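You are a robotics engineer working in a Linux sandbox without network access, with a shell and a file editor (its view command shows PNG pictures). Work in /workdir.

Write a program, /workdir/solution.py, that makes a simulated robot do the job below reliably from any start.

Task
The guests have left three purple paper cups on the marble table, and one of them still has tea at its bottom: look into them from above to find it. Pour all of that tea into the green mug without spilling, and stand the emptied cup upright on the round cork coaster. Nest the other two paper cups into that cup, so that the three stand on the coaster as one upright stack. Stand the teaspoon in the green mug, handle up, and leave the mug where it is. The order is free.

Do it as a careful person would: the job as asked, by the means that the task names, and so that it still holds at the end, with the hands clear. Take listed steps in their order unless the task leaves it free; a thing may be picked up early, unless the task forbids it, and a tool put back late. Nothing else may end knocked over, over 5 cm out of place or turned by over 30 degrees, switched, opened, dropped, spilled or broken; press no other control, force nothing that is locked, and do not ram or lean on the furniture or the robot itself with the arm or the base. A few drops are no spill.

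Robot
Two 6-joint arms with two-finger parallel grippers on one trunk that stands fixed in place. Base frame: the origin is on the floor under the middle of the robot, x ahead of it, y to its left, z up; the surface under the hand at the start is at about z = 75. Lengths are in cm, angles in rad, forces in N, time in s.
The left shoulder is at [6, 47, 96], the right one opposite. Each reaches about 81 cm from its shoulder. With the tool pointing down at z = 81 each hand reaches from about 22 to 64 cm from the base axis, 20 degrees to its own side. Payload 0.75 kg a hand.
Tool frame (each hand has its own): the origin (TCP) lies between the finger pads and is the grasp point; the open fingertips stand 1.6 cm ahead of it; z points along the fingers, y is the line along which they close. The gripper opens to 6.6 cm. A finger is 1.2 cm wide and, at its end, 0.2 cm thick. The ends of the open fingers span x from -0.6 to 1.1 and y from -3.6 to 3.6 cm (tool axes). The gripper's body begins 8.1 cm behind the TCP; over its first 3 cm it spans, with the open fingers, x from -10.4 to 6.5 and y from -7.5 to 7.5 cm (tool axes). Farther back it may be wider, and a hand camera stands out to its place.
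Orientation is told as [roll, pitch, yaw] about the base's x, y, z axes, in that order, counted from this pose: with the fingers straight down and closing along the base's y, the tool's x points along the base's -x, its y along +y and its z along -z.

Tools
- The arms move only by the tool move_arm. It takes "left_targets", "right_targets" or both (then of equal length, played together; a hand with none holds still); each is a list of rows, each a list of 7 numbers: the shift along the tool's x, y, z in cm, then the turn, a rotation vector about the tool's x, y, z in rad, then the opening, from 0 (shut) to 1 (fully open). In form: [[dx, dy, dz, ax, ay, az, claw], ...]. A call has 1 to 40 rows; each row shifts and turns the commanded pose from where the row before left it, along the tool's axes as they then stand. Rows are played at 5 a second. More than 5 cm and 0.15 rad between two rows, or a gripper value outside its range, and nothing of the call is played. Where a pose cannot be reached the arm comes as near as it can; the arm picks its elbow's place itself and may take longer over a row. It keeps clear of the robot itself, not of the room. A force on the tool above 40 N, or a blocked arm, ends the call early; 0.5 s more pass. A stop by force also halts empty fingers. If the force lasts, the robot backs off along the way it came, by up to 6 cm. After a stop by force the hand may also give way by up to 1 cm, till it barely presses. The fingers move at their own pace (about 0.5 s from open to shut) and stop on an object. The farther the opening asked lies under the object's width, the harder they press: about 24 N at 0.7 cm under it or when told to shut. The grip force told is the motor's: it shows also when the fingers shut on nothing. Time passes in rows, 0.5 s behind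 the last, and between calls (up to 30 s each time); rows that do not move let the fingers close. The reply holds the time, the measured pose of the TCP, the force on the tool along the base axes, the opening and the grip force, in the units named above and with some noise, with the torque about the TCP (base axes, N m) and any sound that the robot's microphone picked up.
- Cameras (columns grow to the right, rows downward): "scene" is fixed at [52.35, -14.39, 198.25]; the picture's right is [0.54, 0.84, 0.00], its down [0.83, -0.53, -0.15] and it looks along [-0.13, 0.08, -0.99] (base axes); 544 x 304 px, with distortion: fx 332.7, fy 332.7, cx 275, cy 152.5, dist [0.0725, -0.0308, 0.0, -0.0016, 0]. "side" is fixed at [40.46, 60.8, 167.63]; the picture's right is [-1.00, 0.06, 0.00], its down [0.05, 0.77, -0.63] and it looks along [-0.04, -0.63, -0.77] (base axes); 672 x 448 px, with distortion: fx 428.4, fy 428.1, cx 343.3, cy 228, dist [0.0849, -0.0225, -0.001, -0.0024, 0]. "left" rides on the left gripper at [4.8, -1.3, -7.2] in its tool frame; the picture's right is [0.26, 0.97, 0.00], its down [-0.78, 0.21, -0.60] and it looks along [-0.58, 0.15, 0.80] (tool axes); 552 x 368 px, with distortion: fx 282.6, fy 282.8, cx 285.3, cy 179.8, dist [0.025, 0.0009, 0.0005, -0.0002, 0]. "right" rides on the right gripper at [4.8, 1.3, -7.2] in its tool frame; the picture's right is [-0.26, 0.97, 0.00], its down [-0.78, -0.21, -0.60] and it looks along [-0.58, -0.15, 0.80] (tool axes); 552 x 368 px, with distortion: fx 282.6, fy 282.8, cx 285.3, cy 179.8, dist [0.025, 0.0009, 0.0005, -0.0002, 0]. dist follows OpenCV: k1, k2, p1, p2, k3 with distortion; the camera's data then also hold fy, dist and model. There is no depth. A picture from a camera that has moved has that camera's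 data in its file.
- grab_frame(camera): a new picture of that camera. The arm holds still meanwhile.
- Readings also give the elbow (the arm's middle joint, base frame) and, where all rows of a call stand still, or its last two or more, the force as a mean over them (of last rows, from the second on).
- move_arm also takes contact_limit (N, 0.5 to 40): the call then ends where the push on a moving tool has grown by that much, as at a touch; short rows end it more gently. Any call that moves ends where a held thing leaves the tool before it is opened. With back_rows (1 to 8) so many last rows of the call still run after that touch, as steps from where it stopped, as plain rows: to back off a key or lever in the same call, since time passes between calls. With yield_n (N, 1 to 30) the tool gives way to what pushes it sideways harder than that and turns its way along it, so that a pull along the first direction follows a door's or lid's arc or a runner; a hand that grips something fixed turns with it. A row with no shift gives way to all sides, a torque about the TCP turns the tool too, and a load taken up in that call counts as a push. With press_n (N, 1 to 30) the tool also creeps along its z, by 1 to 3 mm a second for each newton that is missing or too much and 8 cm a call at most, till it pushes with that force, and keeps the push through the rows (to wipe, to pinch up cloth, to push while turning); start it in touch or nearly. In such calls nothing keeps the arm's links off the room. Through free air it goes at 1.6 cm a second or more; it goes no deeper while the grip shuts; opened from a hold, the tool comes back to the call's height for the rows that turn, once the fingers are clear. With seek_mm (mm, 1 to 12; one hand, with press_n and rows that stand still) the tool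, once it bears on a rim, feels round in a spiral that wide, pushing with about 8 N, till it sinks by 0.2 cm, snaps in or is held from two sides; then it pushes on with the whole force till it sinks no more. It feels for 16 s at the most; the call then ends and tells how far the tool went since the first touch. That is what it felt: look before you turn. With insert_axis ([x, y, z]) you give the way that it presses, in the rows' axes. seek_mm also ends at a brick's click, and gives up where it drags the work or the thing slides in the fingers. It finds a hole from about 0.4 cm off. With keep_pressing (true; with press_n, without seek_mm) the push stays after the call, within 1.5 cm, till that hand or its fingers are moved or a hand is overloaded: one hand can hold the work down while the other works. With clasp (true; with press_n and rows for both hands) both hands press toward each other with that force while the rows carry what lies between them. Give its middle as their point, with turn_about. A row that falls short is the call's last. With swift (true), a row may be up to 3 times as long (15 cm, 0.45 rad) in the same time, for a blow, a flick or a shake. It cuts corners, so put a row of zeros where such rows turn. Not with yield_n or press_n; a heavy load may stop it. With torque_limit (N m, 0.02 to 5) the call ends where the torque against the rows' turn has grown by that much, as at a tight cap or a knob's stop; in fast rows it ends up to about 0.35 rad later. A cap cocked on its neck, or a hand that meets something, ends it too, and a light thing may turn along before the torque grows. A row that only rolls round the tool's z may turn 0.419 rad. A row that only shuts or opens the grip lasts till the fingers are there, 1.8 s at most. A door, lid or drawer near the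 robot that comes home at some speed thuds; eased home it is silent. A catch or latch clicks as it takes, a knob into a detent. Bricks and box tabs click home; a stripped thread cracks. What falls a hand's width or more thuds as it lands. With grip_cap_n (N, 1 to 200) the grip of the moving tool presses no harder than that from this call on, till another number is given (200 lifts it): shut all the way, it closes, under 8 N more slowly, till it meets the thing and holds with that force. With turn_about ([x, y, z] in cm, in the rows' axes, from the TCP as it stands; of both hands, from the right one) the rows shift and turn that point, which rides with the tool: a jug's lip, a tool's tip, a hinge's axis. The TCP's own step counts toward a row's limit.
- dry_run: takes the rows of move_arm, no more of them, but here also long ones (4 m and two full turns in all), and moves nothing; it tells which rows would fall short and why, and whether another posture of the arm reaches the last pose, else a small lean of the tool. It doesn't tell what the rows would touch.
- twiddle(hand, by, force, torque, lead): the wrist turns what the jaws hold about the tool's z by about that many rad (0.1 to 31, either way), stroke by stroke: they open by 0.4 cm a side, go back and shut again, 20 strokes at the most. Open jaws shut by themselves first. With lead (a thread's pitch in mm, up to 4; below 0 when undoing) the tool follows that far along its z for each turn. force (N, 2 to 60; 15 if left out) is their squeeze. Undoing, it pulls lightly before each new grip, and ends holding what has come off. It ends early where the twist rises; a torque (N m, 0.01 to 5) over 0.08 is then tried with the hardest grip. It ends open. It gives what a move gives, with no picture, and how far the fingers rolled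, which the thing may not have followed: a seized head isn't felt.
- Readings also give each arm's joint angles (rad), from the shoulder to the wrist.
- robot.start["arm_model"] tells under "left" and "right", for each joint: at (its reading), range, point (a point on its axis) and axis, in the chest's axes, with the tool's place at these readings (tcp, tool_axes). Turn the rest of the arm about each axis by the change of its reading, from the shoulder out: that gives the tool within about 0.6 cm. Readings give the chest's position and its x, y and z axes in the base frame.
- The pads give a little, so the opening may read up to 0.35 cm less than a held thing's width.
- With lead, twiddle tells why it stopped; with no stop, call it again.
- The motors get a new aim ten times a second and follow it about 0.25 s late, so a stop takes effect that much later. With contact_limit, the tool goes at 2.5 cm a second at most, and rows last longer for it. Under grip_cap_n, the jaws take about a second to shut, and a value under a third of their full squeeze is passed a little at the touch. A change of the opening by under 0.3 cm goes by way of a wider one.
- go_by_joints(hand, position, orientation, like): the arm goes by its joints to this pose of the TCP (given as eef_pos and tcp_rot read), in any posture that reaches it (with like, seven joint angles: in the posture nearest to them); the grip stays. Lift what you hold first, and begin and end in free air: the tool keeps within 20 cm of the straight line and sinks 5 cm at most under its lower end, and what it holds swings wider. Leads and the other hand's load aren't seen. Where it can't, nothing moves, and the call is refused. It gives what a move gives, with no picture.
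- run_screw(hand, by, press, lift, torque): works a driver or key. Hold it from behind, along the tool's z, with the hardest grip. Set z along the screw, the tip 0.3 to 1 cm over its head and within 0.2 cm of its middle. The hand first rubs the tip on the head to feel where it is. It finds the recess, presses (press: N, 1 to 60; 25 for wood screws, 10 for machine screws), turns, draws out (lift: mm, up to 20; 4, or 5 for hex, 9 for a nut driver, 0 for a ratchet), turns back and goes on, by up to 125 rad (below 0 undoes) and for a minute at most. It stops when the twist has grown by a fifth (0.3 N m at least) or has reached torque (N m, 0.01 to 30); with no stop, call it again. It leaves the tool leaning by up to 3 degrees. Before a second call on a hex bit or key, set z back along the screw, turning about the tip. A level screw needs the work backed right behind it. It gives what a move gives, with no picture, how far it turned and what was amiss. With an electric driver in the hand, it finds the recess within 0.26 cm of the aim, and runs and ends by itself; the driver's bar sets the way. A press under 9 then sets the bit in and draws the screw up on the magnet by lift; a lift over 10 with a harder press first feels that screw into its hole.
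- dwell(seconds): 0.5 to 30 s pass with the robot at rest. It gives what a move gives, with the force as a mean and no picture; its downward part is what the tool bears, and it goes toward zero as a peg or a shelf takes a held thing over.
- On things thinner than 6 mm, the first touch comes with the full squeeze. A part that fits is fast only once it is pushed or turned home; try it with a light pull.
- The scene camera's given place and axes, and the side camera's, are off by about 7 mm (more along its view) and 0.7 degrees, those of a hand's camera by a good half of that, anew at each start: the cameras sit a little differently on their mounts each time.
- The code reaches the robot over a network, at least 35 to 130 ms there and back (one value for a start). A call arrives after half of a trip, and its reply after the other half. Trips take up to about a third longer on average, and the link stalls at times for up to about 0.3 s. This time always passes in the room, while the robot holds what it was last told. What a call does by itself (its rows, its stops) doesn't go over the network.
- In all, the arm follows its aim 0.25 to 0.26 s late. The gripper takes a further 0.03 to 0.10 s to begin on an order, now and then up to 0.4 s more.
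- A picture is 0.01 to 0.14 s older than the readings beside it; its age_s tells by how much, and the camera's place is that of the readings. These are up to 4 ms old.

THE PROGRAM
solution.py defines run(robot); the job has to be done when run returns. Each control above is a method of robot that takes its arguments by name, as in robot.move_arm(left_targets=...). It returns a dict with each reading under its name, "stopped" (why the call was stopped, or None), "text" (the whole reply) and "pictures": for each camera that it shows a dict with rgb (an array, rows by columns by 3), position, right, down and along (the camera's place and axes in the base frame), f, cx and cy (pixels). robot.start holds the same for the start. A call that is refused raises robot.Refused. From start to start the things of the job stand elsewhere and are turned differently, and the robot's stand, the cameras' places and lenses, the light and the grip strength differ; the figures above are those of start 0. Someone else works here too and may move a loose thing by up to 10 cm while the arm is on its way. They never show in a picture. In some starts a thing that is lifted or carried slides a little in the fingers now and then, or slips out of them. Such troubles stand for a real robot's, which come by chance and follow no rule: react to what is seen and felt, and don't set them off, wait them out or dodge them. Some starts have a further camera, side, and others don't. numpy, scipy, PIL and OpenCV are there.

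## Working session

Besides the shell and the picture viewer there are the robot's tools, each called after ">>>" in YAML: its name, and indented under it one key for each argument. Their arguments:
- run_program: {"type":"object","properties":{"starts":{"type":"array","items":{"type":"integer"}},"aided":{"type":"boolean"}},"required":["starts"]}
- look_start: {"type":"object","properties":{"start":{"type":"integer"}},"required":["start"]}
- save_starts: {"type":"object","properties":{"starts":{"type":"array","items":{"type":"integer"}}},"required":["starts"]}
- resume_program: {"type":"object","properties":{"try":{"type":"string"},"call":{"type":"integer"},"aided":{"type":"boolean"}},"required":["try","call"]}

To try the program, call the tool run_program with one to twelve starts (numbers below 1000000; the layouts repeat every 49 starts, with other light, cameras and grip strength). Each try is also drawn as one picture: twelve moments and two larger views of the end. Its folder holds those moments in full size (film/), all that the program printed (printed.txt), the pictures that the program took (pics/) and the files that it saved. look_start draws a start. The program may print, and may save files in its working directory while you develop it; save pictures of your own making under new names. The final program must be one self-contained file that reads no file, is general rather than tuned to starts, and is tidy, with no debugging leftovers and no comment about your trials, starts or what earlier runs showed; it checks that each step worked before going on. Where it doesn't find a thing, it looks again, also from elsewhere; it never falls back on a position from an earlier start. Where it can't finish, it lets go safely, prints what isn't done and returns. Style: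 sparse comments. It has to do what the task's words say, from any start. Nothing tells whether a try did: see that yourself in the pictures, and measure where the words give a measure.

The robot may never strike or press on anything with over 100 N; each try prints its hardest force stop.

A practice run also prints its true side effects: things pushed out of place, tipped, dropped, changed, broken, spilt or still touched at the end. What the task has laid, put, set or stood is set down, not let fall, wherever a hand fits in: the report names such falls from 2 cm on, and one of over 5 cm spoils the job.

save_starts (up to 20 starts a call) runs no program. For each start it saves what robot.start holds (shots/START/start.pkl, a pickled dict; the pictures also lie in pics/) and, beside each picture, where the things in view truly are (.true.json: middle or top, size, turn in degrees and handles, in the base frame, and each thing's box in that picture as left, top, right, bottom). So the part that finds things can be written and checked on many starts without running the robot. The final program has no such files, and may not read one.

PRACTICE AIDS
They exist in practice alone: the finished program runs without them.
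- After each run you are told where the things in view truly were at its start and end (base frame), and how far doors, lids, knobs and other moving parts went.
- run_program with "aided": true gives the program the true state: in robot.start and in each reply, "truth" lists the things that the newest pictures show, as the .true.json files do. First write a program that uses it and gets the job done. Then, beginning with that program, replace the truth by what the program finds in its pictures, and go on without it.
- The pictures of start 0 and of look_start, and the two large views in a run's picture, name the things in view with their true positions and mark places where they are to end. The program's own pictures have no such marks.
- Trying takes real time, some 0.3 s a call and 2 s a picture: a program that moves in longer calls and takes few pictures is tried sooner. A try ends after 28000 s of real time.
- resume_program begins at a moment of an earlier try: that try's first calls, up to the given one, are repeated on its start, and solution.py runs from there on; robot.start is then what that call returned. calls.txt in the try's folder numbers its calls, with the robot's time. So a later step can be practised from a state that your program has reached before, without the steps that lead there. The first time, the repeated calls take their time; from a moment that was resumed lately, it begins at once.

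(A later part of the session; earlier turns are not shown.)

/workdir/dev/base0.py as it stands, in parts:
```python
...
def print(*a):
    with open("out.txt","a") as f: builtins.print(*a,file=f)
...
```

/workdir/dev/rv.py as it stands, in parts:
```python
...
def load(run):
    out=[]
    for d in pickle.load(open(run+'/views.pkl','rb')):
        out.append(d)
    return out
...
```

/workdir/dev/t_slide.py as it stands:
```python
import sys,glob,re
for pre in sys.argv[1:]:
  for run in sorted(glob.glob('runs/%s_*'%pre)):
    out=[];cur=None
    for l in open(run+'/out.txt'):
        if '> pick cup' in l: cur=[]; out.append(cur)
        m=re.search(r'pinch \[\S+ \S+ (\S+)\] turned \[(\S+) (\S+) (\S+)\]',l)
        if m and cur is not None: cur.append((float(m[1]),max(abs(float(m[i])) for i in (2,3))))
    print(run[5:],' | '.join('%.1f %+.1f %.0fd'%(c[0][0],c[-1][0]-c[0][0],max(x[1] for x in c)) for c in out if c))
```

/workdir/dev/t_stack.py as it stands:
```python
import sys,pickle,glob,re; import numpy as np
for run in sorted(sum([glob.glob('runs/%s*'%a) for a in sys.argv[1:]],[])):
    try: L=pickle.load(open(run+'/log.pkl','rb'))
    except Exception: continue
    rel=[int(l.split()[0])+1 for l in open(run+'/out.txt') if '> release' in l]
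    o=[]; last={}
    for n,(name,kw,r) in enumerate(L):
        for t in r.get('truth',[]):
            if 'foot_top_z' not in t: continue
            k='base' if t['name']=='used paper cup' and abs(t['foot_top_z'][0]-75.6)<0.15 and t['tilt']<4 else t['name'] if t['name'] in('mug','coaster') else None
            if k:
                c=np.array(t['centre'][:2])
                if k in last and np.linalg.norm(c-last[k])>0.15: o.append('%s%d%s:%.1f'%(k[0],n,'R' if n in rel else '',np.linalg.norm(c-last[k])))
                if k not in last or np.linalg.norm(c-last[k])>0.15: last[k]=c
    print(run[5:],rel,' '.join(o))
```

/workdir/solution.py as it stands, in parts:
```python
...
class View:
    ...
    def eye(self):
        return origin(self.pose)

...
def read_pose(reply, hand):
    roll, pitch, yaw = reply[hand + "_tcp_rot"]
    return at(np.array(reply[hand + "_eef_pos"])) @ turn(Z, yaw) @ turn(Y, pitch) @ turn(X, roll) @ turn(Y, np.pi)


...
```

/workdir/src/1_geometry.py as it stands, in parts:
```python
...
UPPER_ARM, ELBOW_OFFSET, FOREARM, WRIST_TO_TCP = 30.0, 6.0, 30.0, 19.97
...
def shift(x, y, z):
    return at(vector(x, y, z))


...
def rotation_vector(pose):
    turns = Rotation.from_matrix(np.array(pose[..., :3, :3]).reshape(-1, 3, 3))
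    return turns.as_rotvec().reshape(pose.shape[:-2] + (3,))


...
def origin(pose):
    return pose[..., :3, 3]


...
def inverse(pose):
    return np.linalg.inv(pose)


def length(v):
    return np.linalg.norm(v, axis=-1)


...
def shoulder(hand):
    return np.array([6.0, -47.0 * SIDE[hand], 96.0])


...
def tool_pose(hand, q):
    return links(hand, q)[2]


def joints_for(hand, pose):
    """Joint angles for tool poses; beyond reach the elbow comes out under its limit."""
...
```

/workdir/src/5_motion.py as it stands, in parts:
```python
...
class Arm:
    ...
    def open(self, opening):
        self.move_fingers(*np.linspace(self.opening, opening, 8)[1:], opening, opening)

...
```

>>> run_program:
  starts: [67,68,54,59,61,62,63,64,65,66,105,106]
  aided: true

```text
start 67: the program ran to its end; ended at 394 s after 218 calls; force stops 0; side effects: none; picture: runs/015_start67/film.png
truly, at the start (base frame, cm): used paper cup middle [32.6, 12.2, 82.7], turned 159.0 degrees; mug middle [36.5, -12.6, 79.7], turned 127.0 degrees; coaster top [29.0, 25.5, 75.6], turned -90.0 degrees; used paper cup middle [56.3, 23.9, 82.7], turned 52.0 degrees; cup near top [32.6, 12.2, 75.9], turned 159.0 degrees; used paper cup middle [37.8, 38.9, 82.7], turned 140.0 degrees; cup far top [56.3, 23.9, 75.9], turned 52.0 degrees; teaspoon middle [29.6, -43.2, 75.7], turned -57.0 degrees; mug green top [37.6, -14.0, 75.7], turned 127.0 degrees; coaster middle [29.0, 25.5, 75.3], turned -90.0 degrees
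truly, at the end (base frame, cm): used paper cup middle [29.1, 25.4, 83.3], turned 176.0 degrees; mug middle [36.5, -12.6, 79.7], turned 127.0 degrees; coaster top [29.0, 25.5, 75.6], turned -90.0 degrees; used paper cup middle [29.1, 25.4, 85.1], turned 128.0 degrees; cup near top [29.1, 25.4, 76.5], turned 176.0 degrees; used paper cup middle [29.1, 25.4, 86.4], turned 20.0 degrees; cup right top [29.1, 25.4, 78.2], turned 128.0 degrees; teaspoon middle [37.1, -12.2, 81.9], turned -78.0 degrees; mug green top [37.6, -14.0, 75.7], turned 127.0 degrees
All done.

start 68: the program ran to its end; ended at 466 s after 267 calls; force stops 0; side effects: none; picture: runs/015_start68/film.png
truly, at the start (base frame, cm): used paper cup middle [50.2, 3.1, 82.7], turned -148.0 degrees; mug middle [42.2, -18.0, 79.7], turned 101.0 degrees; coaster top [39.1, 32.5, 75.6], turned -144.0 degrees; used paper cup middle [59.9, 26.3, 82.7], turned -161.0 degrees; used paper cup middle [55.6, 42.2, 82.7], turned -18.0 degrees; cup far top [59.9, 26.3, 75.9], turned -161.0 degrees; teaspoon middle [51.2, -52.7, 75.7], turned -177.0 degrees; mug green top [42.5, -19.8, 75.7], turned 101.0 degrees; coaster middle [39.1, 32.5, 75.3], turned -144.0 degrees
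truly, at the end (base frame, cm): used paper cup middle [39.0, 32.3, 83.3], turned -123.0 degrees; mug middle [42.2, -18.0, 79.7], turned 101.0 degrees; coaster top [39.1, 32.5, 75.6], turned -144.0 degrees; used paper cup middle [39.0, 32.3, 84.6], turned -33.0 degrees; cup near top [39.0, 32.3, 76.5], turned -123.0 degrees; used paper cup middle [39.0, 32.3, 86.2], turned -161.0 degrees; cup right top [39.0, 32.3, 77.8], turned -33.0 degrees; teaspoon middle [41.2, -17.6, 82.3], turned -52.0 degrees; mug green top [42.5, -19.8, 75.7], turned 101.0 degrees; coaster middle [39.1, 32.5, 75.3], turned -144.0 degrees
All done.

start 54: the program ran to its end; ended at 393 s after 214 calls; force stops 0; side effects: none; picture: runs/015_start54/film.png
truly, at the start (base frame, cm): used paper cup middle [36.1, 7.9, 82.7], turned 20.0 degrees; mug middle [25.3, -11.6, 79.7], turned -85.0 degrees; coaster top [28.4, 25.0, 75.6], turned 25.0 degrees; used paper cup middle [61.7, 21.6, 82.7], turned 37.0 degrees; used paper cup middle [41.3, 40.2, 82.7], turned 104.0 degrees; teaspoon middle [44.8, -47.5, 75.7], turned -75.0 degrees; mug green top [25.1, -9.8, 75.7], turned -85.0 degrees; coaster middle [28.4, 25.0, 75.3], turned 25.0 degrees
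truly, at the end (base frame, cm): used paper cup middle [28.7, 24.7, 83.3], turned 43.0 degrees; mug middle [25.3, -11.6, 79.7], turned -85.0 degrees; coaster top [28.4, 24.9, 75.6], turned 25.0 degrees; used paper cup middle [28.7, 24.7, 85.2], turned 71.0 degrees; cup near top [28.7, 24.7, 76.5], turned 43.0 degrees; used paper cup middle [28.7, 24.7, 86.9], turned 6.0 degrees; cup right top [28.7, 24.7, 78.3], turned 71.0 degrees; teaspoon middle [23.1, -8.0, 82.4], turned -36.0 degrees; mug green top [25.1, -9.8, 75.7], turned -85.0 degrees
All done.

start 59: the program ran to its end; ended at 374 s after 221 calls; force stops 0; side effects: none; picture: runs/015_start59/film.png
truly, at the start (base frame, cm): used paper cup middle [44.8, 2.2, 82.7], turned -62.0 degrees; mug middle [38.5, -19.3, 79.7], turned -22.0 degrees; coaster top [45.8, 20.7, 75.6], turned -173.0 degrees; used paper cup middle [63.6, 22.2, 82.7], turned -85.0 degrees; cup near top [44.8, 2.2, 75.9], turned -62.0 degrees; used paper cup middle [47.4, 41.3, 82.7], turned 17.0 degrees; teaspoon middle [43.0, -46.1, 75.7], turned 128.0 degrees; mug green top [36.8, -18.6, 75.7], turned -22.0 degrees; coaster middle [45.8, 20.7, 75.3], turned -173.0 degrees
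truly, at the end (base frame, cm): used paper cup middle [45.6, 21.0, 83.3], turned -53.0 degrees; mug middle [38.5, -19.3, 79.7], turned -22.0 degrees; coaster top [45.8, 20.7, 75.6], turned -173.0 degrees; used paper cup middle [45.6, 21.0, 85.2], turned -99.0 degrees; cup near top [45.6, 21.0, 76.5], turned -53.0 degrees; used paper cup middle [45.6, 21.0, 86.5], turned -10.0 degrees; cup far top [45.6, 21.0, 78.3], turned -99.0 degrees; teaspoon middle [38.5, -20.5, 82.3], turned 133.0 degrees; mug green top [36.8, -18.6, 75.7], turned -22.0 degrees
All done.

start 61: the program ran to its end; ended at 357 s after 196 calls; force stops 0; side effects: none; picture: runs/015_start61/film.png
truly, at the start (base frame, cm): used paper cup middle [42.0, 22.8, 82.7], turned -87.0 degrees; mug middle [50.1, 8.8, 79.7], turned 61.0 degrees; coaster top [43.1, 43.3, 75.6], turned -128.0 degrees; used paper cup middle [63.5, 38.8, 82.7], turned 28.0 degrees; used paper cup middle [48.0, 61.0, 82.7], turned -30.0 degrees; cup far top [63.5, 38.8, 75.9], turned 28.0 degrees; teaspoon middle [47.5, -43.8, 75.7], turned -4.0 degrees; mug green top [49.2, 7.2, 75.7], turned 61.0 degrees; coaster middle [43.1, 43.3, 75.3], turned -128.0 degrees
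truly, at the end (base frame, cm): used paper cup middle [42.7, 42.9, 83.3], turned -53.0 degrees; mug middle [50.1, 8.8, 79.7], turned 61.0 degrees; coaster top [43.1, 43.3, 75.6], turned -128.0 degrees; used paper cup middle [42.7, 42.9, 85.0], turned -68.0 degrees; cup near top [42.7, 42.9, 76.5], turned -53.0 degrees; used paper cup middle [42.7, 43.0, 86.4], turned 24.0 degrees; cup right top [42.7, 43.0, 78.1], turned -68.0 degrees; teaspoon middle [49.7, 8.8, 81.8], turned -105.0 degrees; mug green top [49.2, 7.2, 75.7], turned 61.0 degrees; coaster middle [43.1, 43.3, 75.3], turned -128.0 degrees
All done.

start 62: the program ran to its end; ended at 392 s after 237 calls; force stops 2, the hardest at 40 N; side effects: none; picture: runs/015_start62/film.png
truly, at the start (base frame, cm): used paper cup middle [43.4, 7.5, 82.7], turned 30.0 degrees; mug middle [48.8, -7.9, 79.7], turned 35.0 degrees; coaster top [45.4, 21.6, 75.6], turned -2.0 degrees; used paper cup middle [63.9, 18.2, 82.7], turned -7.0 degrees; used paper cup middle [48.4, 41.9, 82.7], turned 126.0 degrees; cup far top [63.9, 18.2, 75.9], turned -7.0 degrees; teaspoon middle [44.9, -46.1, 75.7], turned -79.0 degrees; mug green top [47.3, -8.9, 75.7], turned 35.0 degrees; coaster middle [45.4, 21.6, 75.3], turned -2.0 degrees
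truly, at the end (base frame, cm): used paper cup middle [44.8, 21.9, 83.3], turned 46.0 degrees; mug middle [48.8, -7.9, 79.7], turned 35.0 degrees; coaster top [45.4, 21.6, 75.6], turned -2.0 degrees; used paper cup middle [44.8, 21.9, 85.2], turned -71.0 degrees; cup near top [44.8, 21.9, 76.5], turned 46.0 degrees; used paper cup middle [44.8, 21.9, 86.9], turned 97.0 degrees; cup far top [44.8, 21.9, 78.3], turned -71.0 degrees; teaspoon middle [46.7, -6.4, 82.3], turned -71.0 degrees; mug green top [47.3, -8.9, 75.7], turned 35.0 degrees
Setback: the right arm stopped early: stopped in row 3 (right hand): the force on the tool passed its limit at 40 N (the readings are from after the stop); the commanded pose is now the measured one
Setback: the right arm stopped early: stopped in row 4 (right hand): the force on the tool passed its limit at 40 N (the readings are from after the stop); the commanded pose is now the measured one
All done.

start 63: the program ran to its end; ended at 450 s after 216 calls; force stops 0; side effects: none; picture: runs/015_start63/film.png
truly, at the start (base frame, cm): used paper cup middle [31.0, 4.4, 82.7], turned 121.0 degrees; mug middle [26.8, -14.1, 79.7], turned 23.0 degrees; coaster top [25.7, 22.8, 75.6], turned -2.0 degrees; used paper cup middle [54.4, 22.3, 82.7], turned -74.0 degrees; cup near top [31.0, 4.4, 75.9], turned 121.0 degrees; used paper cup middle [41.2, 29.9, 82.7], turned -1.0 degrees; cup far top [54.4, 22.3, 75.9], turned -74.0 degrees; teaspoon middle [30.9, -49.1, 75.7], turned -86.0 degrees; mug green top [25.2, -14.8, 75.7], turned 23.0 degrees; coaster middle [25.7, 22.8, 75.3], turned -2.0 degrees
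truly, at the end (base frame, cm): used paper cup middle [25.5, 22.8, 83.3], turned 163.0 degrees; mug middle [26.8, -14.1, 79.7], turned 23.0 degrees; coaster top [25.7, 22.8, 75.6], turned -2.0 degrees; used paper cup middle [25.5, 22.8, 84.7], turned -17.0 degrees; cup near top [25.5, 22.8, 76.5], turned 163.0 degrees; used paper cup middle [25.5, 22.8, 86.0], turned -107.0 degrees; cup right top [25.5, 22.8, 77.8], turned -17.0 degrees; teaspoon middle [23.6, -12.7, 82.4], turned -48.0 degrees; mug green top [25.2, -14.8, 75.7], turned 23.0 degrees
All done.

start 64: the program ran to its end; ended at 350 s after 190 calls; force stops 0; side effects: none; picture: runs/015_start64/film.png
truly, at the start (base frame, cm): used paper cup middle [40.4, 13.9, 82.7], turned -146.0 degrees; mug middle [31.8, -9.5, 79.7], turned 58.0 degrees; coaster top [40.8, 38.4, 75.6], turned -86.0 degrees; used paper cup middle [61.8, 28.6, 82.7], turned -22.0 degrees; used paper cup middle [42.7, 54.0, 82.7], turned -122.0 degrees; cup far top [61.8, 28.6, 75.9], turned -22.0 degrees; teaspoon middle [39.6, -31.6, 75.7], turned -69.0 degrees; mug green top [30.9, -11.0, 75.7], turned 58.0 degrees; coaster middle [40.8, 38.4, 75.3], turned -86.0 degrees
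truly, at the end (base frame, cm): used paper cup middle [40.6, 37.9, 83.3], turned -98.0 degrees; mug middle [31.8, -9.5, 79.7], turned 58.0 degrees; coaster top [40.8, 38.5, 75.6], turned -86.0 degrees; used paper cup middle [40.6, 37.9, 84.7], turned -152.0 degrees; cup near top [40.6, 37.9, 76.5], turned -98.0 degrees; used paper cup middle [40.6, 37.9, 86.1], turned -25.0 degrees; cup right top [40.6, 37.9, 77.8], turned -152.0 degrees; teaspoon middle [29.6, -9.3, 82.1], turned -41.0 degrees; mug green top [30.9, -11.0, 75.7], turned 58.0 degrees; coaster middle [40.8, 38.5, 75.3], turned -86.0 degrees
All done.

start 65: the program ran to its end; ended at 376 s after 194 calls; force stops 0; side effects: none; picture: runs/015_start65/film.png
truly, at the start (base frame, cm): used paper cup middle [40.3, 20.1, 82.7], turned 87.0 degrees; mug middle [41.8, 5.9, 79.7], turned -115.0 degrees; coaster top [32.5, 34.3, 75.6], turned 18.0 degrees; used paper cup middle [67.1, 28.7, 82.7], turned -65.0 degrees; cup near top [40.3, 20.1, 75.9], turned 87.0 degrees; used paper cup middle [49.7, 42.4, 82.7], turned 153.0 degrees; cup far top [67.1, 28.7, 75.9], turned -65.0 degrees; teaspoon middle [49.1, -47.2, 75.7], turned -28.0 degrees; mug green top [42.6, 7.5, 75.7], turned -115.0 degrees; coaster middle [32.5, 34.3, 75.3], turned 18.0 degrees
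truly, at the end (base frame, cm): used paper cup middle [32.3, 33.9, 83.3], turned 102.0 degrees; mug middle [41.8, 5.9, 79.7], turned -115.0 degrees; coaster top [32.5, 34.3, 75.6], turned 18.0 degrees; used paper cup middle [32.3, 33.9, 85.0], turned 124.0 degrees; cup near top [32.3, 33.9, 76.5], turned 102.0 degrees; used paper cup middle [32.3, 33.9, 86.3], turned -38.0 degrees; cup right top [32.3, 33.9, 78.1], turned 124.0 degrees; teaspoon middle [42.7, 9.3, 81.9], turned -88.0 degrees; mug green top [42.6, 7.5, 75.7], turned -115.0 degrees; coaster middle [32.5, 34.3, 75.3], turned 18.0 degrees
All done.

start 66: the program ran to its end; ended at 384 s after 190 calls; force stops 0; side effects: none; picture: runs/015_start66/film.png
truly, at the start (base frame, cm): used paper cup middle [37.9, 20.6, 82.7], turned 35.0 degrees; mug middle [39.2, -5.0, 79.7], turned 27.0 degrees; coaster top [33.7, 37.2, 75.6], turned 158.0 degrees; used paper cup middle [60.2, 34.2, 82.7], turned 22.0 degrees; used paper cup middle [45.2, 56.2, 82.7], turned -179.0 degrees; cup far top [60.2, 34.2, 75.9], turned 22.0 degrees; teaspoon middle [41.4, -40.4, 75.7], turned 176.0 degrees; mug green top [37.6, -5.8, 75.7], turned 27.0 degrees
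truly, at the end (base frame, cm): used paper cup middle [33.6, 37.2, 83.3], turned 60.0 degrees; mug middle [39.2, -5.0, 79.7], turned 27.0 degrees; coaster top [33.7, 37.2, 75.6], turned 158.0 degrees; used paper cup middle [33.6, 37.2, 84.7], turned 150.0 degrees; cup near top [33.6, 37.2, 76.5], turned 60.0 degrees; used paper cup middle [33.6, 37.2, 86.3], turned 20.0 degrees; cup right top [33.6, 37.2, 77.8], turned 150.0 degrees; teaspoon middle [36.0, -3.9, 82.3], turned -50.0 degrees; mug green top [37.6, -5.8, 75.7], turned 27.0 degrees; coaster middle [33.7, 37.2, 75.3], turned 158.0 degrees
All done.

start 105: the program ran to its end; ended at 403 s after 214 calls; force stops 0; side effects: none; picture: runs/015_start105/film.png
truly, at the start (base frame, cm): used paper cup middle [40.9, -5.0, 82.7], turned 65.0 degrees; mug middle [29.2, -25.9, 79.7], turned -139.0 degrees; coaster top [30.4, 15.8, 75.6], turned 31.0 degrees; used paper cup middle [54.0, 11.2, 82.7], turned 115.0 degrees; used paper cup middle [49.4, 30.0, 82.7], turned 5.0 degrees; teaspoon middle [35.3, -54.6, 75.7], turned -48.0 degrees; mug green top [30.6, -24.7, 75.7], turned -139.0 degrees; coaster middle [30.4, 15.8, 75.3], turned 31.0 degrees
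truly, at the end (base frame, cm): used paper cup middle [30.0, 15.7, 83.3], turned 86.0 degrees; mug middle [29.2, -25.9, 79.7], turned -139.0 degrees; coaster top [30.4, 15.8, 75.6], turned 31.0 degrees; used paper cup middle [30.0, 15.7, 84.7], turned -22.0 degrees; cup near top [30.0, 15.7, 76.5], turned 86.0 degrees; used paper cup middle [30.0, 15.7, 86.0], turned 104.0 degrees; cup right top [30.0, 15.7, 77.8], turned -22.0 degrees; teaspoon middle [29.5, -22.8, 82.1], turned -58.0 degrees; mug green top [30.6, -24.7, 75.7], turned -139.0 degrees
All done.

start 106: the program ran to its end; ended at 392 s after 216 calls; force stops 0; side effects: none; picture: runs/015_start106/film.png
truly, at the start (base frame, cm): used paper cup middle [42.3, 22.5, 82.7], turned -69.0 degrees; mug middle [49.6, -4.1, 79.7], turned -81.0 degrees; coaster top [51.6, 39.3, 75.6], turned -97.0 degrees; used paper cup middle [66.3, 28.1, 82.7], turned 149.0 degrees; used paper cup middle [54.7, 52.8, 82.7], turned 125.0 degrees; cup far top [66.3, 28.1, 75.9], turned 149.0 degrees; teaspoon middle [55.1, -42.2, 75.7], turned -52.0 degrees; mug green top [49.3, -2.3, 75.7], turned -81.0 degrees; coaster middle [51.6, 39.3, 75.3], turned -97.0 degrees
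truly, at the end (base frame, cm): used paper cup middle [51.6, 39.7, 83.3], turned -56.0 degrees; mug middle [49.6, -4.1, 79.7], turned -81.0 degrees; coaster top [51.6, 39.3, 75.6], turned -97.0 degrees; used paper cup middle [51.6, 39.7, 84.7], turned 106.0 degrees; cup near top [51.6, 39.7, 76.5], turned -56.0 degrees; used paper cup middle [51.6, 39.7, 86.3], turned 163.0 degrees; cup right top [51.6, 39.7, 77.8], turned 106.0 degrees; teaspoon middle [49.1, 0.2, 82.3], turned -85.0 degrees; mug green top [49.3, -2.3, 75.7], turned -81.0 degrees
All done.
```

```bash
cd /workdir; grep -B9 -A9 "!!" runs/015_start62/out.txt | cut -c1-170; python3 dev/t_stack.py 015; python3 dev/t_slide.py 015
```

```text
 33    73    sight left cup True [47.9 42.2 75.0] err [-0.47 0.28] sur 0.9 seen 1.00 sup 0.95 
 34    76    inspect cup tea False spoon False foot [47.9 42.2 75.0] 
 34    76   > pour
 34    76    > pick cup 
 34    76     plan ('right', 'lean -0.40')
 36    83     settle right [-0.04 -0.24 -0.27] -> [-0.04 -0.24 -0.27] 0 q [1.0 0.8 0.7 0.1 1.2 -0.6] F [-18 -28 -4]
 37    83     sight right cup True [42.9 7.7 75.0] err [-0.53 0.20] sur 1.8 seen 0.67 sup 0.84 
 38    86     settle right [0.10 -0.01 0.03] -> [0.10 -0.01 0.03] 0 q [1.0 0.9 0.8 0.1 1.1 -0.6] F [4 5 7]
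 39    86     sight right cup True [42.9 7.7 75.0] err [-0.54 0.20] sur 0.2 seen 0.46 sup 0.95 
 43    93     !! move_arm stopped in row 3 (right hand): the force on the tool passed its limit at 40 N (the readings are from after the stop); the commanded pose is now 
 43    93     SETBACK pick the right arm stopped early: stopped in row 3 (right hand): the force on the tool passed its limit at 40 N (the readings are from after the sto
 43    93   > take_stock
 43    93    > recover
 44    95     settle right [-0.06 -0.08 0.25] -> [-0.06 -0.08 0.25] 0 q [1.0 0.8 0.7 0.1 1.2 -0.6] F [-20 -30 -8]
 45    95     in hand: pinch [-4.12 0.23 14.02] turned [0.7 -1.0 0.7] tilt 0.9 true 1 err [-0.50 0.23 0.18] open 0.26 22.6
 47    97   > pour
 47    97    > bring 
 48    97     sight scene cup True [63.4 18.4 75.0] err [-0.48 0.21] sur 0.2 seen 1.00 sup 1.00 
 48    97     sight scene cup True [47.9 42.1 75.0] err [-0.48 0.23] sur 0.2 seen 1.00 sup 0.99 
 48    97     sight scene mug True [46.7 -8.7 75.0] err [-0.53 0.26] sur 0.7 seen 0.88 sup 1.00 
 48    97     sight scene coaster True [44.8 21.8 75.0] err [-0.58 0.22] sur 0.5 seen 1.00 sup 1.00 
 49    99     !! move_arm stopped in row 4 (right hand): the force on the tool passed its limit at 40 N (the readings are from after the stop); the commanded pose is now 
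 49    99     SETBACK bring the right arm stopped early: stopped in row 4 (right hand): the force on the tool passed its limit at 40 N (the readings are from after the st
 49    99   > take_stock
 49    99    > recover
 50   101     settle right [-0.02 0.16 -0.62] -> [-0.02 0.16 -0.62] 0 q [1.0 0.8 0.6 0.2 1.3 -0.6] F [-21 -32 -10]
 51   101     in hand: pinch [-4.01 0.23 13.82] turned [1.5 -1.1 -1.3] tilt 2.5 true 5 err [-0.49 0.29 0.45] open 0.26 22.8
 52   101   > pour
 52   101    > bring 
 53   101     sight scene cup True [63.4 18.4 75.0] err [-0.49 0.20] sur 0.2 seen 1.00 sup 1.00 
 53   101     sight scene cup True [47.9 42.1 75.0] err [-0.49 0.23] sur 0.2 seen 1.00 sup 0.99 
015_start105 [80, 101, 140, 170, 207] b138:0.3 b139:0.3 b169:0.2
015_start106 [100, 135, 172, 209] b133:0.6 b134:0.2 b135R:0.2 b171:0.2
015_start54 [82, 135, 165, 206] b132:0.2 b134:0.4
015_start59 [84, 108, 143, 174, 213] b141:0.5 b142:0.2
015_start61 [84, 118, 150, 186] b117:0.3 b149:0.2
015_start62 [96, 119, 165, 193, 230] b91:0.2 b92:0.2 b94:0.3 b118:15.8 b192:0.4
015_start63 [84, 107, 140, 172, 208] b139:0.2 b140R:0.2
015_start64 [81, 115, 144, 183] b114:0.3 b143:0.2
015_start65 [83, 118, 147, 184] b116:0.4 b146:0.2
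015_start66 [84, 121, 148, 183] b119:0.2 b146:0.2
015_start67 [83, 111, 146, 174, 211] b81:0.3 b110:24.0
015_start68 [82, 112, 145, 175, 220, 260] b79:0.3 b112R:27.0 b144:0.3
015_start105 14.2 +0.0 2d | 14.9 +0.1 0d | 14.7 -0.4 3d | 15.0 +0.1 0d
015_start106 13.9 -0.4 2d | 14.7 +0.2 2d | 15.2 +0.0 1d
015_start54 13.7 +0.2 1d | 14.8 +0.0 0d | 15.0 +0.0 3d
015_start59 13.8 +0.1 1d | 14.7 +0.1 1d | 14.8 -0.0 1d | 14.8 +0.1 1d
015_start61 13.8 -0.3 2d | 15.1 +0.0 2d | 15.3 -0.1 1d
015_start62 14.0 +0.2 3d | 14.7 -0.0 1d | 15.3 -0.0 4d | 15.0 +0.1 0d
015_start63 14.1 -0.1 2d | 14.8 -0.0 1d | 14.9 +0.1 0d | 14.7 +0.1 1d
015_start64 13.7 +0.0 1d | 14.9 +0.0 0d | 15.1 +0.0 1d
015_start65 13.9 +0.0 0d | 14.7 -0.0 1d | 15.1 -0.0 1d
015_start66 13.9 -0.2 3d | 14.7 +0.0 1d | 14.8 -0.0 1d
015_start67 14.2 +0.0 1d | 14.9 +0.1 0d | 14.9 +0.0 1d | 14.7 +0.1 0d
015_start68 14.2 -0.1 3d | 14.5 +0.0 1d | 14.8 +0.1 1d | 15.0 +0.1 1d
```

```bash
cd /workdir && awk '$1>=53 && $1<=100' runs/015_start62/out.txt | grep -v "sight" | cut -c1-160; python3 - <<'E'
import pickle,glob,numpy as np
R=[]
for run in sorted(glob.glob('runs/01[0245]_*')):
    L=pickle.load(open(run+'/log.pkl','rb'))
    for i,(n,kw,r) in enumerate(L):
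        if n=='move_arm':
            h='right' if 'right_targets' in kw else 'left'
            q=r[h+'_joint angles']; F=np.linalg.norm(r[h+'_ft_force'])
            R.append((q[3],F))
            if F>30: print(run[5:],i,h,np.round(q,2),r[h+'_ft_force'])
R=np.array(R)
for lo in np.arange(0.3,1.5,0.1):
    g=R[(R[:,0]>=lo)&(R[:,0]<lo+0.1),1]
    if len(g): print('%.1f'%lo,len(g),np.percentile(g,[50,90,100]).round(0))
E
```

```text
 55   107     in hand: pinch [-4.16 0.23 14.22] turned [-1.2 0.9 2.7] tilt 50.4 true 51 err [-0.54 0.30 -0.01] open 0.26 23.3
 61   112    settle right [-0.14 -0.02 -1.02] -> [-0.14 -0.03 -0.08] 2 q [0.7 0.5 1.4 0.9 1.0 -0.3] F [4 5 -10]
 62   112    in hand: pinch [-4.18 0.23 14.17] turned [-0.4 0.6 1.4] tilt 50.7 true 51 err [-0.51 0.26 0.01] open 0.26 23.1
 64   116    settle right [0.23 0.17 1.14] -> [0.21 0.04 0.12] 1 q [0.6 0.6 1.4 1.1 1.1 -0.4] F [-11 -7 -0]
 65   116    in hand: pinch [-4.19 0.23 14.21] turned [-0.3 0.3 0.6] tilt 58.2 true 58 err [-0.51 0.34 -0.01] open 0.26 23.1
 68   120    settle right [0.01 0.04 0.10] -> [0.01 0.04 0.10] 0 q [0.5 0.6 1.4 1.2 1.2 -0.5] F [-12 -6 1]
 69   120    in hand: pinch [-4.17 0.23 14.21] turned [-0.1 0.0 0.5] tilt 66.2 true 67 err [-0.55 0.27 0.01] open 0.26 23.3
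 70   124    settle right [-0.06 -0.03 0.02] -> [-0.06 -0.03 0.02] 0 q [0.5 0.7 1.3 1.3 1.3 -0.5] F [-18 -9 1]
 71   124    in hand: pinch [-4.16 0.23 14.18] turned [-0.0 -0.0 -0.2] tilt 73.0 true 73 err [-0.49 0.33 0.06] open 0.26 23.4
 72   129    settle right [0.11 -0.07 0.19] -> [0.11 -0.07 0.19] 0 q [0.5 0.7 1.3 1.4 1.4 -0.5] F [-18 -9 3]
 73   129    in hand: pinch [-4.17 0.23 14.22] turned [0.0 0.1 -0.0] tilt 80.4 true 81 err [-0.47 0.32 0.04] open 0.23 22.8
 74   133    settle right [0.22 0.00 0.27] -> [0.22 0.00 0.27] 0 q [0.4 0.8 1.3 1.5 1.5 -0.5] F [-20 -7 4]
 75   133    in hand: pinch [-4.16 0.23 14.20] turned [0.1 0.1 0.2] tilt 88.5 true 89 err [-0.52 0.39 0.05] open 0.21 23.4
 76   137    settle right [0.20 0.18 0.40] -> [0.20 0.18 0.40] 0 q [0.4 0.9 1.2 1.6 1.6 -0.5] F [-18 -5 6]
 77   137    in hand: pinch [-4.19 0.23 14.18] turned [0.1 0.3 0.1] tilt 101.8 true 102 err [-0.50 0.44 0.12] open 0.21 23.6
 79   146   > stand_on_coaster
 79   146    > bring 
 81   146    > put_aside left
 81   146     > bring 
 85   151      in hand: pinch [-4.23 0.24 14.20] turned [3.3 -0.2 0.4] tilt 3.2 true 3 err [-0.51 0.27 0.02] open 0.18 22.9
 85   151     > set_down 
 92   160      settle right [0.07 -0.00 0.35] -> [-0.08 -0.15 -0.32] 6 q [1.0 0.8 0.9 0.1 1.1 -0.6] F [8 10 -3]
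 93   160      in hand: pinch [-4.23 0.24 14.19] turned [1.9 -0.1 0.4] tilt 1.7 true 1 err [-0.51 0.32 0.02] open 0.18 22.8
 95   164      settle right [0.36 0.20 0.88] -> [0.14 0.09 0.23] 1 q [1.0 0.8 0.9 0.1 1.1 -0.6] F [5 7 6]
 95   164      > release 
 97   170       settle right [-0.04 0.04 -0.45] -> [-0.04 0.04 -0.45] 0 q [1.0 0.8 0.7 0.1 1.3 -0.6] F [-14 -22 -5]
 99   175    > pick cup 
 99   175     plan ('left', 'lean -0.00')
010_start12 55 left [0.59 0.76 0.   1.06 1.   0.98 0.1 ] [25.6, -16.8, -3.1]
010_start12 56 left [0.59 0.73 0.   1.08 1.01 0.97 0.08] [25.2, -16.7, -3.1]
010_start13 36 right [ 0.99  0.85  0.    0.7   0.14  1.2  -0.58] [-17.8, -27.9, -3.6]
010_start13 43 right [ 0.99  0.83  0.    0.78  0.14  1.11 -0.59] [16.7, 27.0, -1.9]
010_start13 74 right [ 0.98  0.88  0.    0.74  0.08  1.18 -0.58] [-18.6, -29.1, -5.3]
010_start13 80 right [ 0.98  0.9   0.    0.57  0.07  1.34 -0.56] [-20.5, -31.2, -6.6]
010_start15 48 left [1.14 0.89 0.   0.7  0.5  0.97 0.2 ] [-12.8, 31.5, -6.0]
010_start15 57 left [ 1.1   0.79  0.    0.99  0.78  0.77 -0.08] [14.2, -28.3, -3.0]
010_start15 75 left [1.14 0.89 0.   0.7  0.5  0.98 0.2 ] [-13.7, 27.0, -3.9]
010_start16 195 right [ 0.03  0.56  0.    0.9   0.27  1.74 -1.55] [-28.7, -2.0, -10.9]
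010_start17 49 left [0.97 0.79 0.   0.88 0.71 0.96 0.33] [-16.4, 25.8, -3.6]
010_start17 57 left [0.92 0.8  0.   1.01 0.96 0.91 0.14] [20.3, -26.1, -5.1]
010_start17 58 left [0.92 0.76 0.   1.03 0.97 0.9  0.13] [20.0, -25.9, -3.2]
010_start19 44 right [ 0.81  0.8   0.    0.89  0.34  1.01 -0.94] [24.7, 23.9, -1.9]
010_start57 49 left [ 0.82  0.86  0.    0.8   0.71  0.88 -0.08] [-22.1, 23.2, -4.4]
010_start57 53 left [ 0.82  0.87  0.    0.79  0.71  0.88 -0.08] [-21.7, 21.5, -3.6]
010_start57 55 left [ 0.78  0.84  0.    0.96  0.97  0.8  -0.31] [23.6, -22.3, -5.3]
010_start57 56 left [ 0.77  0.81  0.    0.98  1.    0.8  -0.33] [23.4, -22.6, -4.6]
010_start57 139 left [ 0.31  0.8   0.    0.73  0.1   1.4  -1.02] [-29.2, 10.4, -5.9]
012_start17 49 left [0.97 0.8  0.   0.86 0.72 0.97 0.33] [-17.1, 25.6, -3.8]
012_start17 54 left [0.97 0.81 0.   0.85 0.72 0.98 0.34] [-18.2, 26.4, -5.0]
012_start17 57 left [0.91 0.79 0.   1.02 0.96 0.91 0.16] [21.1, -25.8, -3.1]
012_start17 63 left [ 0.87  0.75  0.    1.13  1.19  0.9  -0.03] [19.8, -23.7, -5.2]
012_start19 43 right [ 0.81  0.81  0.    0.89  0.35  1.01 -0.94] [23.5, 23.7, -2.3]
012_start49 150 left [ 0.7   0.81  0.    0.86  0.05  1.26 -0.95] [23.3, -19.8, -0.2]
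012_start50 53 left [ 0.79  0.77  0.    1.06  0.99  1.   -0.28] [21.2, -21.8, -4.1]
012_start55 159 left [ 0.36  0.9   0.    0.79  0.25  1.   -0.83] [31.7, -12.1, -0.8]
012_start58 73 right [ 0.87  0.69  0.    1.03  0.09  1.22 -0.68] [19.5, 23.1, -0.1]
012_start58 105 right [ 0.9   0.82  0.    0.76  0.11  1.37 -0.86] [-18.2, -24.6, -4.1]
012_start58 192 left [ 0.35  0.79  0.    0.8   0.23  1.2  -0.74] [28.6, -10.9, 1.4]
015_start106 68 left [ 0.77  0.85  0.    0.97  1.02  0.79 -0.37] [23.1, -22.0, -6.6]
015_start106 146 left [ 0.32  0.77  0.    0.93  0.08  1.2  -1.02] [29.1, -9.8, 0.9]
015_start54 70 left [ 1.3   0.78  0.    0.93 -0.7   1.27 -2.79] [7.5, -29.1, -1.6]
015_start59 45 right [ 0.93  0.79  0.    0.85  0.06  1.28 -1.  ] [22.2, 29.2, 0.6]
015_start59 78 right [ 0.96  0.79  0.    0.84  0.08  1.33 -1.21] [-17.4, -24.7, -3.4]
015_start61 51 left [0.64 0.8  0.   0.84 0.76 1.09 0.32] [-27.0, 18.0, -5.4]
015_start61 52 left [0.64 0.82 0.   0.84 0.77 1.1  0.32] [-25.6, 17.7, -6.0]
015_start61 54 left [0.58 0.78 0.   1.03 1.01 1.   0.07] [26.4, -16.7, -4.6]
015_start61 55 left [0.59 0.74 0.   1.05 1.01 0.99 0.07] [26.3, -15.9, -3.1]
015_start62 36 right [ 0.99  0.84  0.    0.7   0.13  1.19 -0.58] [-18.1, -27.7, -3.5]
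015_start62 44 right [ 0.99  0.84  0.    0.67  0.14  1.22 -0.57] [-19.7, -30.5, -8.1]
015_start62 49 right [ 0.98  0.82  0.    0.76  0.16  1.2  -0.52] [-18.4, -27.6, -7.4]
015_start62 50 right [ 0.98  0.85  0.    0.62  0.16  1.32 -0.51] [-21.0, -32.3, -10.2]
015_start62 87 right [ 0.97  0.84  0.    0.85  0.12  1.07 -0.57] [-18.0, -27.5, -3.7]
015_start62 94 right [ 0.97  0.84  0.    0.86  0.11  1.06 -0.56] [-18.0, -26.6, -2.4]
015_start64 49 left [1.14 0.91 0.   0.65 0.5  0.99 0.2 ] [-14.8, 29.1, -5.0]
015_start64 53 left [ 1.1   0.82  0.    0.98  0.78  0.78 -0.08] [14.8, -28.4, -3.6]
015_start65 124 left [ 0.31  0.84  0.    0.71  0.07  1.39 -1.06] [32.0, -10.1, 3.6]
015_start66 45 left [0.97 0.8  0.   0.87 0.71 0.97 0.33] [-15.8, 25.3, -3.8]
015_start66 49 left [0.97 0.81 0.   0.85 0.72 0.98 0.35] [-19.6, 26.5, -4.8]
015_start66 52 left [0.92 0.8  0.   1.01 0.96 0.91 0.13] [20.8, -26.0, -4.7]
015_start66 53 left [0.92 0.77 0.   1.01 0.97 0.92 0.14] [18.2, -25.5, -4.4]
015_start66 58 left [ 0.87  0.76  0.    1.12  1.2   0.91 -0.07] [19.6, -23.6, -5.4]
015_start68 36 right [ 0.81  0.81  0.    0.82  0.33  1.07 -0.91] [-21.9, -22.1, -4.1]
0.4 2 [ 8.  9. 10.]
0.5 4 [22. 35. 38.]
0.6 18 [20. 35. 40.]
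0.7 55 [25. 33. 35.]
0.8 136 [19. 30. 37.]
0.9 147 [21. 27. 33.]
1.0 188 [18. 26. 34.]
1.1 359 [13. 24. 31.]
1.2 313 [10. 21. 27.]
1.3 348 [12. 21. 29.]
1.4 303 [11. 19. 24.]
```

```bash
cd /workdir && sed -n 155,190p src/1_geometry.py; cat > dev/t_fric.py <<'E'
import sys; sys.path.insert(0,'.')
import pickle,glob,numpy as np
from solution import *
np.set_printoptions(precision=2,suppress=True,linewidth=200)
def J(h,q):
    P=tool_pose(h,q); Ps=tool_pose(h,q+1e-4*np.eye(6))
    return np.c_[(origin(Ps)-origin(P))/1e-2,rotation_vector(Ps@inverse(P))/1e-4].T
R=[]
for k,run in enumerate(sorted(glob.glob('runs/01[0245]_*'))):
    L=pickle.load(open(run+'/log.pkl','rb'))
    for i,(n,kw,r) in enumerate(L):
        if n=='move_arm':
            h='right' if 'right_targets' in kw else 'left'
            q=joints_for(h,read_pose(r,h)); tau=J(h,q).T@np.r_[r[h+'_ft_force'],r[h+'_torque']]
            w=origin(tool_pose(h,q)@shift(0,0,-WRIST_TO_TCP))-shoulder(h)
            R.append(np.r_[k,q,tau,length(np.array(r[h+'_ft_force'])),length(w[:2]),length(w)])
R=np.array(R); np.save('v/fric.npy',R)
for lo in np.arange(20,62,4):
    g=R[(R[:,14]>=lo)&(R[:,14]<lo+4)]
    if len(g): print(lo,len(g),np.percentile(g[:,7:13],5,axis=0),np.percentile(g[:,7:13],95,axis=0),np.percentile(g[:,13],[90,100]))
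for lo in np.arange(48,62,1):
    g=R[(R[:,14]>=lo)&(R[:,14]<lo+1)]
    if len(g): print(lo,len(g),len(set(g[:,0])),np.percentile(g[:,13],[50,90,100]),g[:,3].mean())
E
python3 dev/t_fric.py
```

```text
    return inverse(wall @ turn(Z, SIDE[hand] * np.pi / 2) @ turn(Y, np.pi - lean) @ shift(-PAD_MIDDLE, 0, 0))


def shoulder(hand):
    return np.array([6.0, -47.0 * SIDE[hand], 96.0])


def links(hand, q):
    """Poses of the upper arm, the forearm and the tool."""
    s = SIDE[hand]
    upper = at(shoulder(hand)) @ turn(Z, s * q[..., 0]) @ turn(Y, q[..., 1])
    fore = upper @ shift(ELBOW_OFFSET, 0, UPPER_ARM) @ turn(Y, q[..., 2])
    wrist = turn(Z, s * q[..., 3]) @ turn(Y, q[..., 4]) @ turn(Z, s * q[..., 5])
    return upper, fore, fore @ shift(0, 0, FOREARM) @ wrist @ shift(0, 0, WRIST_TO_TCP)


def tool_pose(hand, q):
    return links(hand, q)[2]


def joints_for(hand, pose):
    """Joint angles for tool poses; beyond reach the elbow comes out under its limit."""
    s = SIDE[hand]
    wrist = origin(pose) - WRIST_TO_TCP * pose[..., :3, Z] - shoulder(hand)
    upper, skew = np.hypot(ELBOW_OFFSET, UPPER_ARM), np.arctan2(ELBOW_OFFSET, UPPER_ARM)
    heading = np.arctan2(wrist[..., Y], wrist[..., X])
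    bend = np.arccos(np.clip((length(wrist) ** 2 - upper ** 2 - FOREARM ** 2) / (2 * upper * FOREARM), -1, 1))
    pitch = (np.arctan2(length(wrist[..., :2]), wrist[..., Z])
             - np.arctan2(FOREARM * np.sin(bend), upper + FOREARM * np.cos(bend)))
    rest = turn(Y, -pitch - bend) @ turn(Z, -heading) @ pose
    return vector(s * heading, pitch - skew, bend + skew, s * np.arctan2(rest[..., 1, 2], rest[..., 0, 2]),
                  np.arccos(np.clip(rest[..., 2, 2], -1, 1)), s * np.arctan2(rest[..., 2, 1], -rest[..., 2, 0]))

20 1113 [-1.37 -1.81 -4.1  -0.87 -2.89 -0.06] [0.88 2.2  3.6  0.84 2.08 0.08] [14.65 23.54]
24 414 [-0.9  -2.15 -4.3  -0.81 -2.52 -0.07] [1.43 2.27 3.54 0.67 1.72 0.08] [14.47 25.63]
28 397 [-0.91 -2.39 -4.47 -0.73 -2.54 -0.06] [0.95 2.56 4.29 0.66 2.55 0.09] [14.96 21.39]
32 475 [-1.41 -2.19 -4.34 -0.74 -2.67 -0.06] [1.18 2.91 4.68 0.8  2.76 0.08] [15.65 18.73]
36 777 [-1.44 -2.92 -4.44 -0.95 -2.88 -0.08] [1.52 3.2  4.82 0.51 2.74 0.08] [16.65 23.2 ]
40 398 [-1.49 -2.63 -4.13 -1.29 -2.82 -0.07] [2.63 3.58 5.43 0.61 3.43 0.07] [17.75 26.22]
44 396 [-2.51 -2.86 -3.52 -1.07 -2.7  -0.07] [1.84 4.12 5.93 1.14 4.13 0.06] [20.58 26.75]
48 735 [-2.52 -3.12 -3.78 -1.19 -3.59 -0.08] [2.65 4.37 5.89 0.9  4.2  0.08] [21.98 30.77]
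52 716 [-3.11 -3.48 -4.86 -0.74 -4.66 -0.09] [2.19 4.77 6.84 0.51 5.33 0.07] [26.95 36.69]
56 80 [-1.35 -4.14 -6.38 -0.59 -5.   -0.09] [3.07 6.14 7.97 0.22 6.78 0.05] [33.28 39.85]
48 160 32 [ 9.87 21.11 29.09] 1.3715444427680508
49 189 33 [ 9.72 21.55 27.25] 1.332298551697037
50 211 32 [10.62 22.06 30.77] 1.2884994621624983
51 175 30 [12.36 22.9  27.  ] 1.226379455838708
52 204 30 [10.79 24.39 28.17] 1.1374984357140179
53 254 30 [11.96 24.99 31.32] 1.10772393811808
54 116 26 [13.36 29.22 33.63] 1.0010027276793771
55 142 27 [17.45 31.   36.69] 0.8636291288462125
56 59 8 [17.9  33.28 39.85] 0.7866101134732019
57 16 5 [15.25 33.78 37.91] 0.6746670688220695
58 5 1 [ 9.76 23.1  28.62] 0.5689276190460378
```

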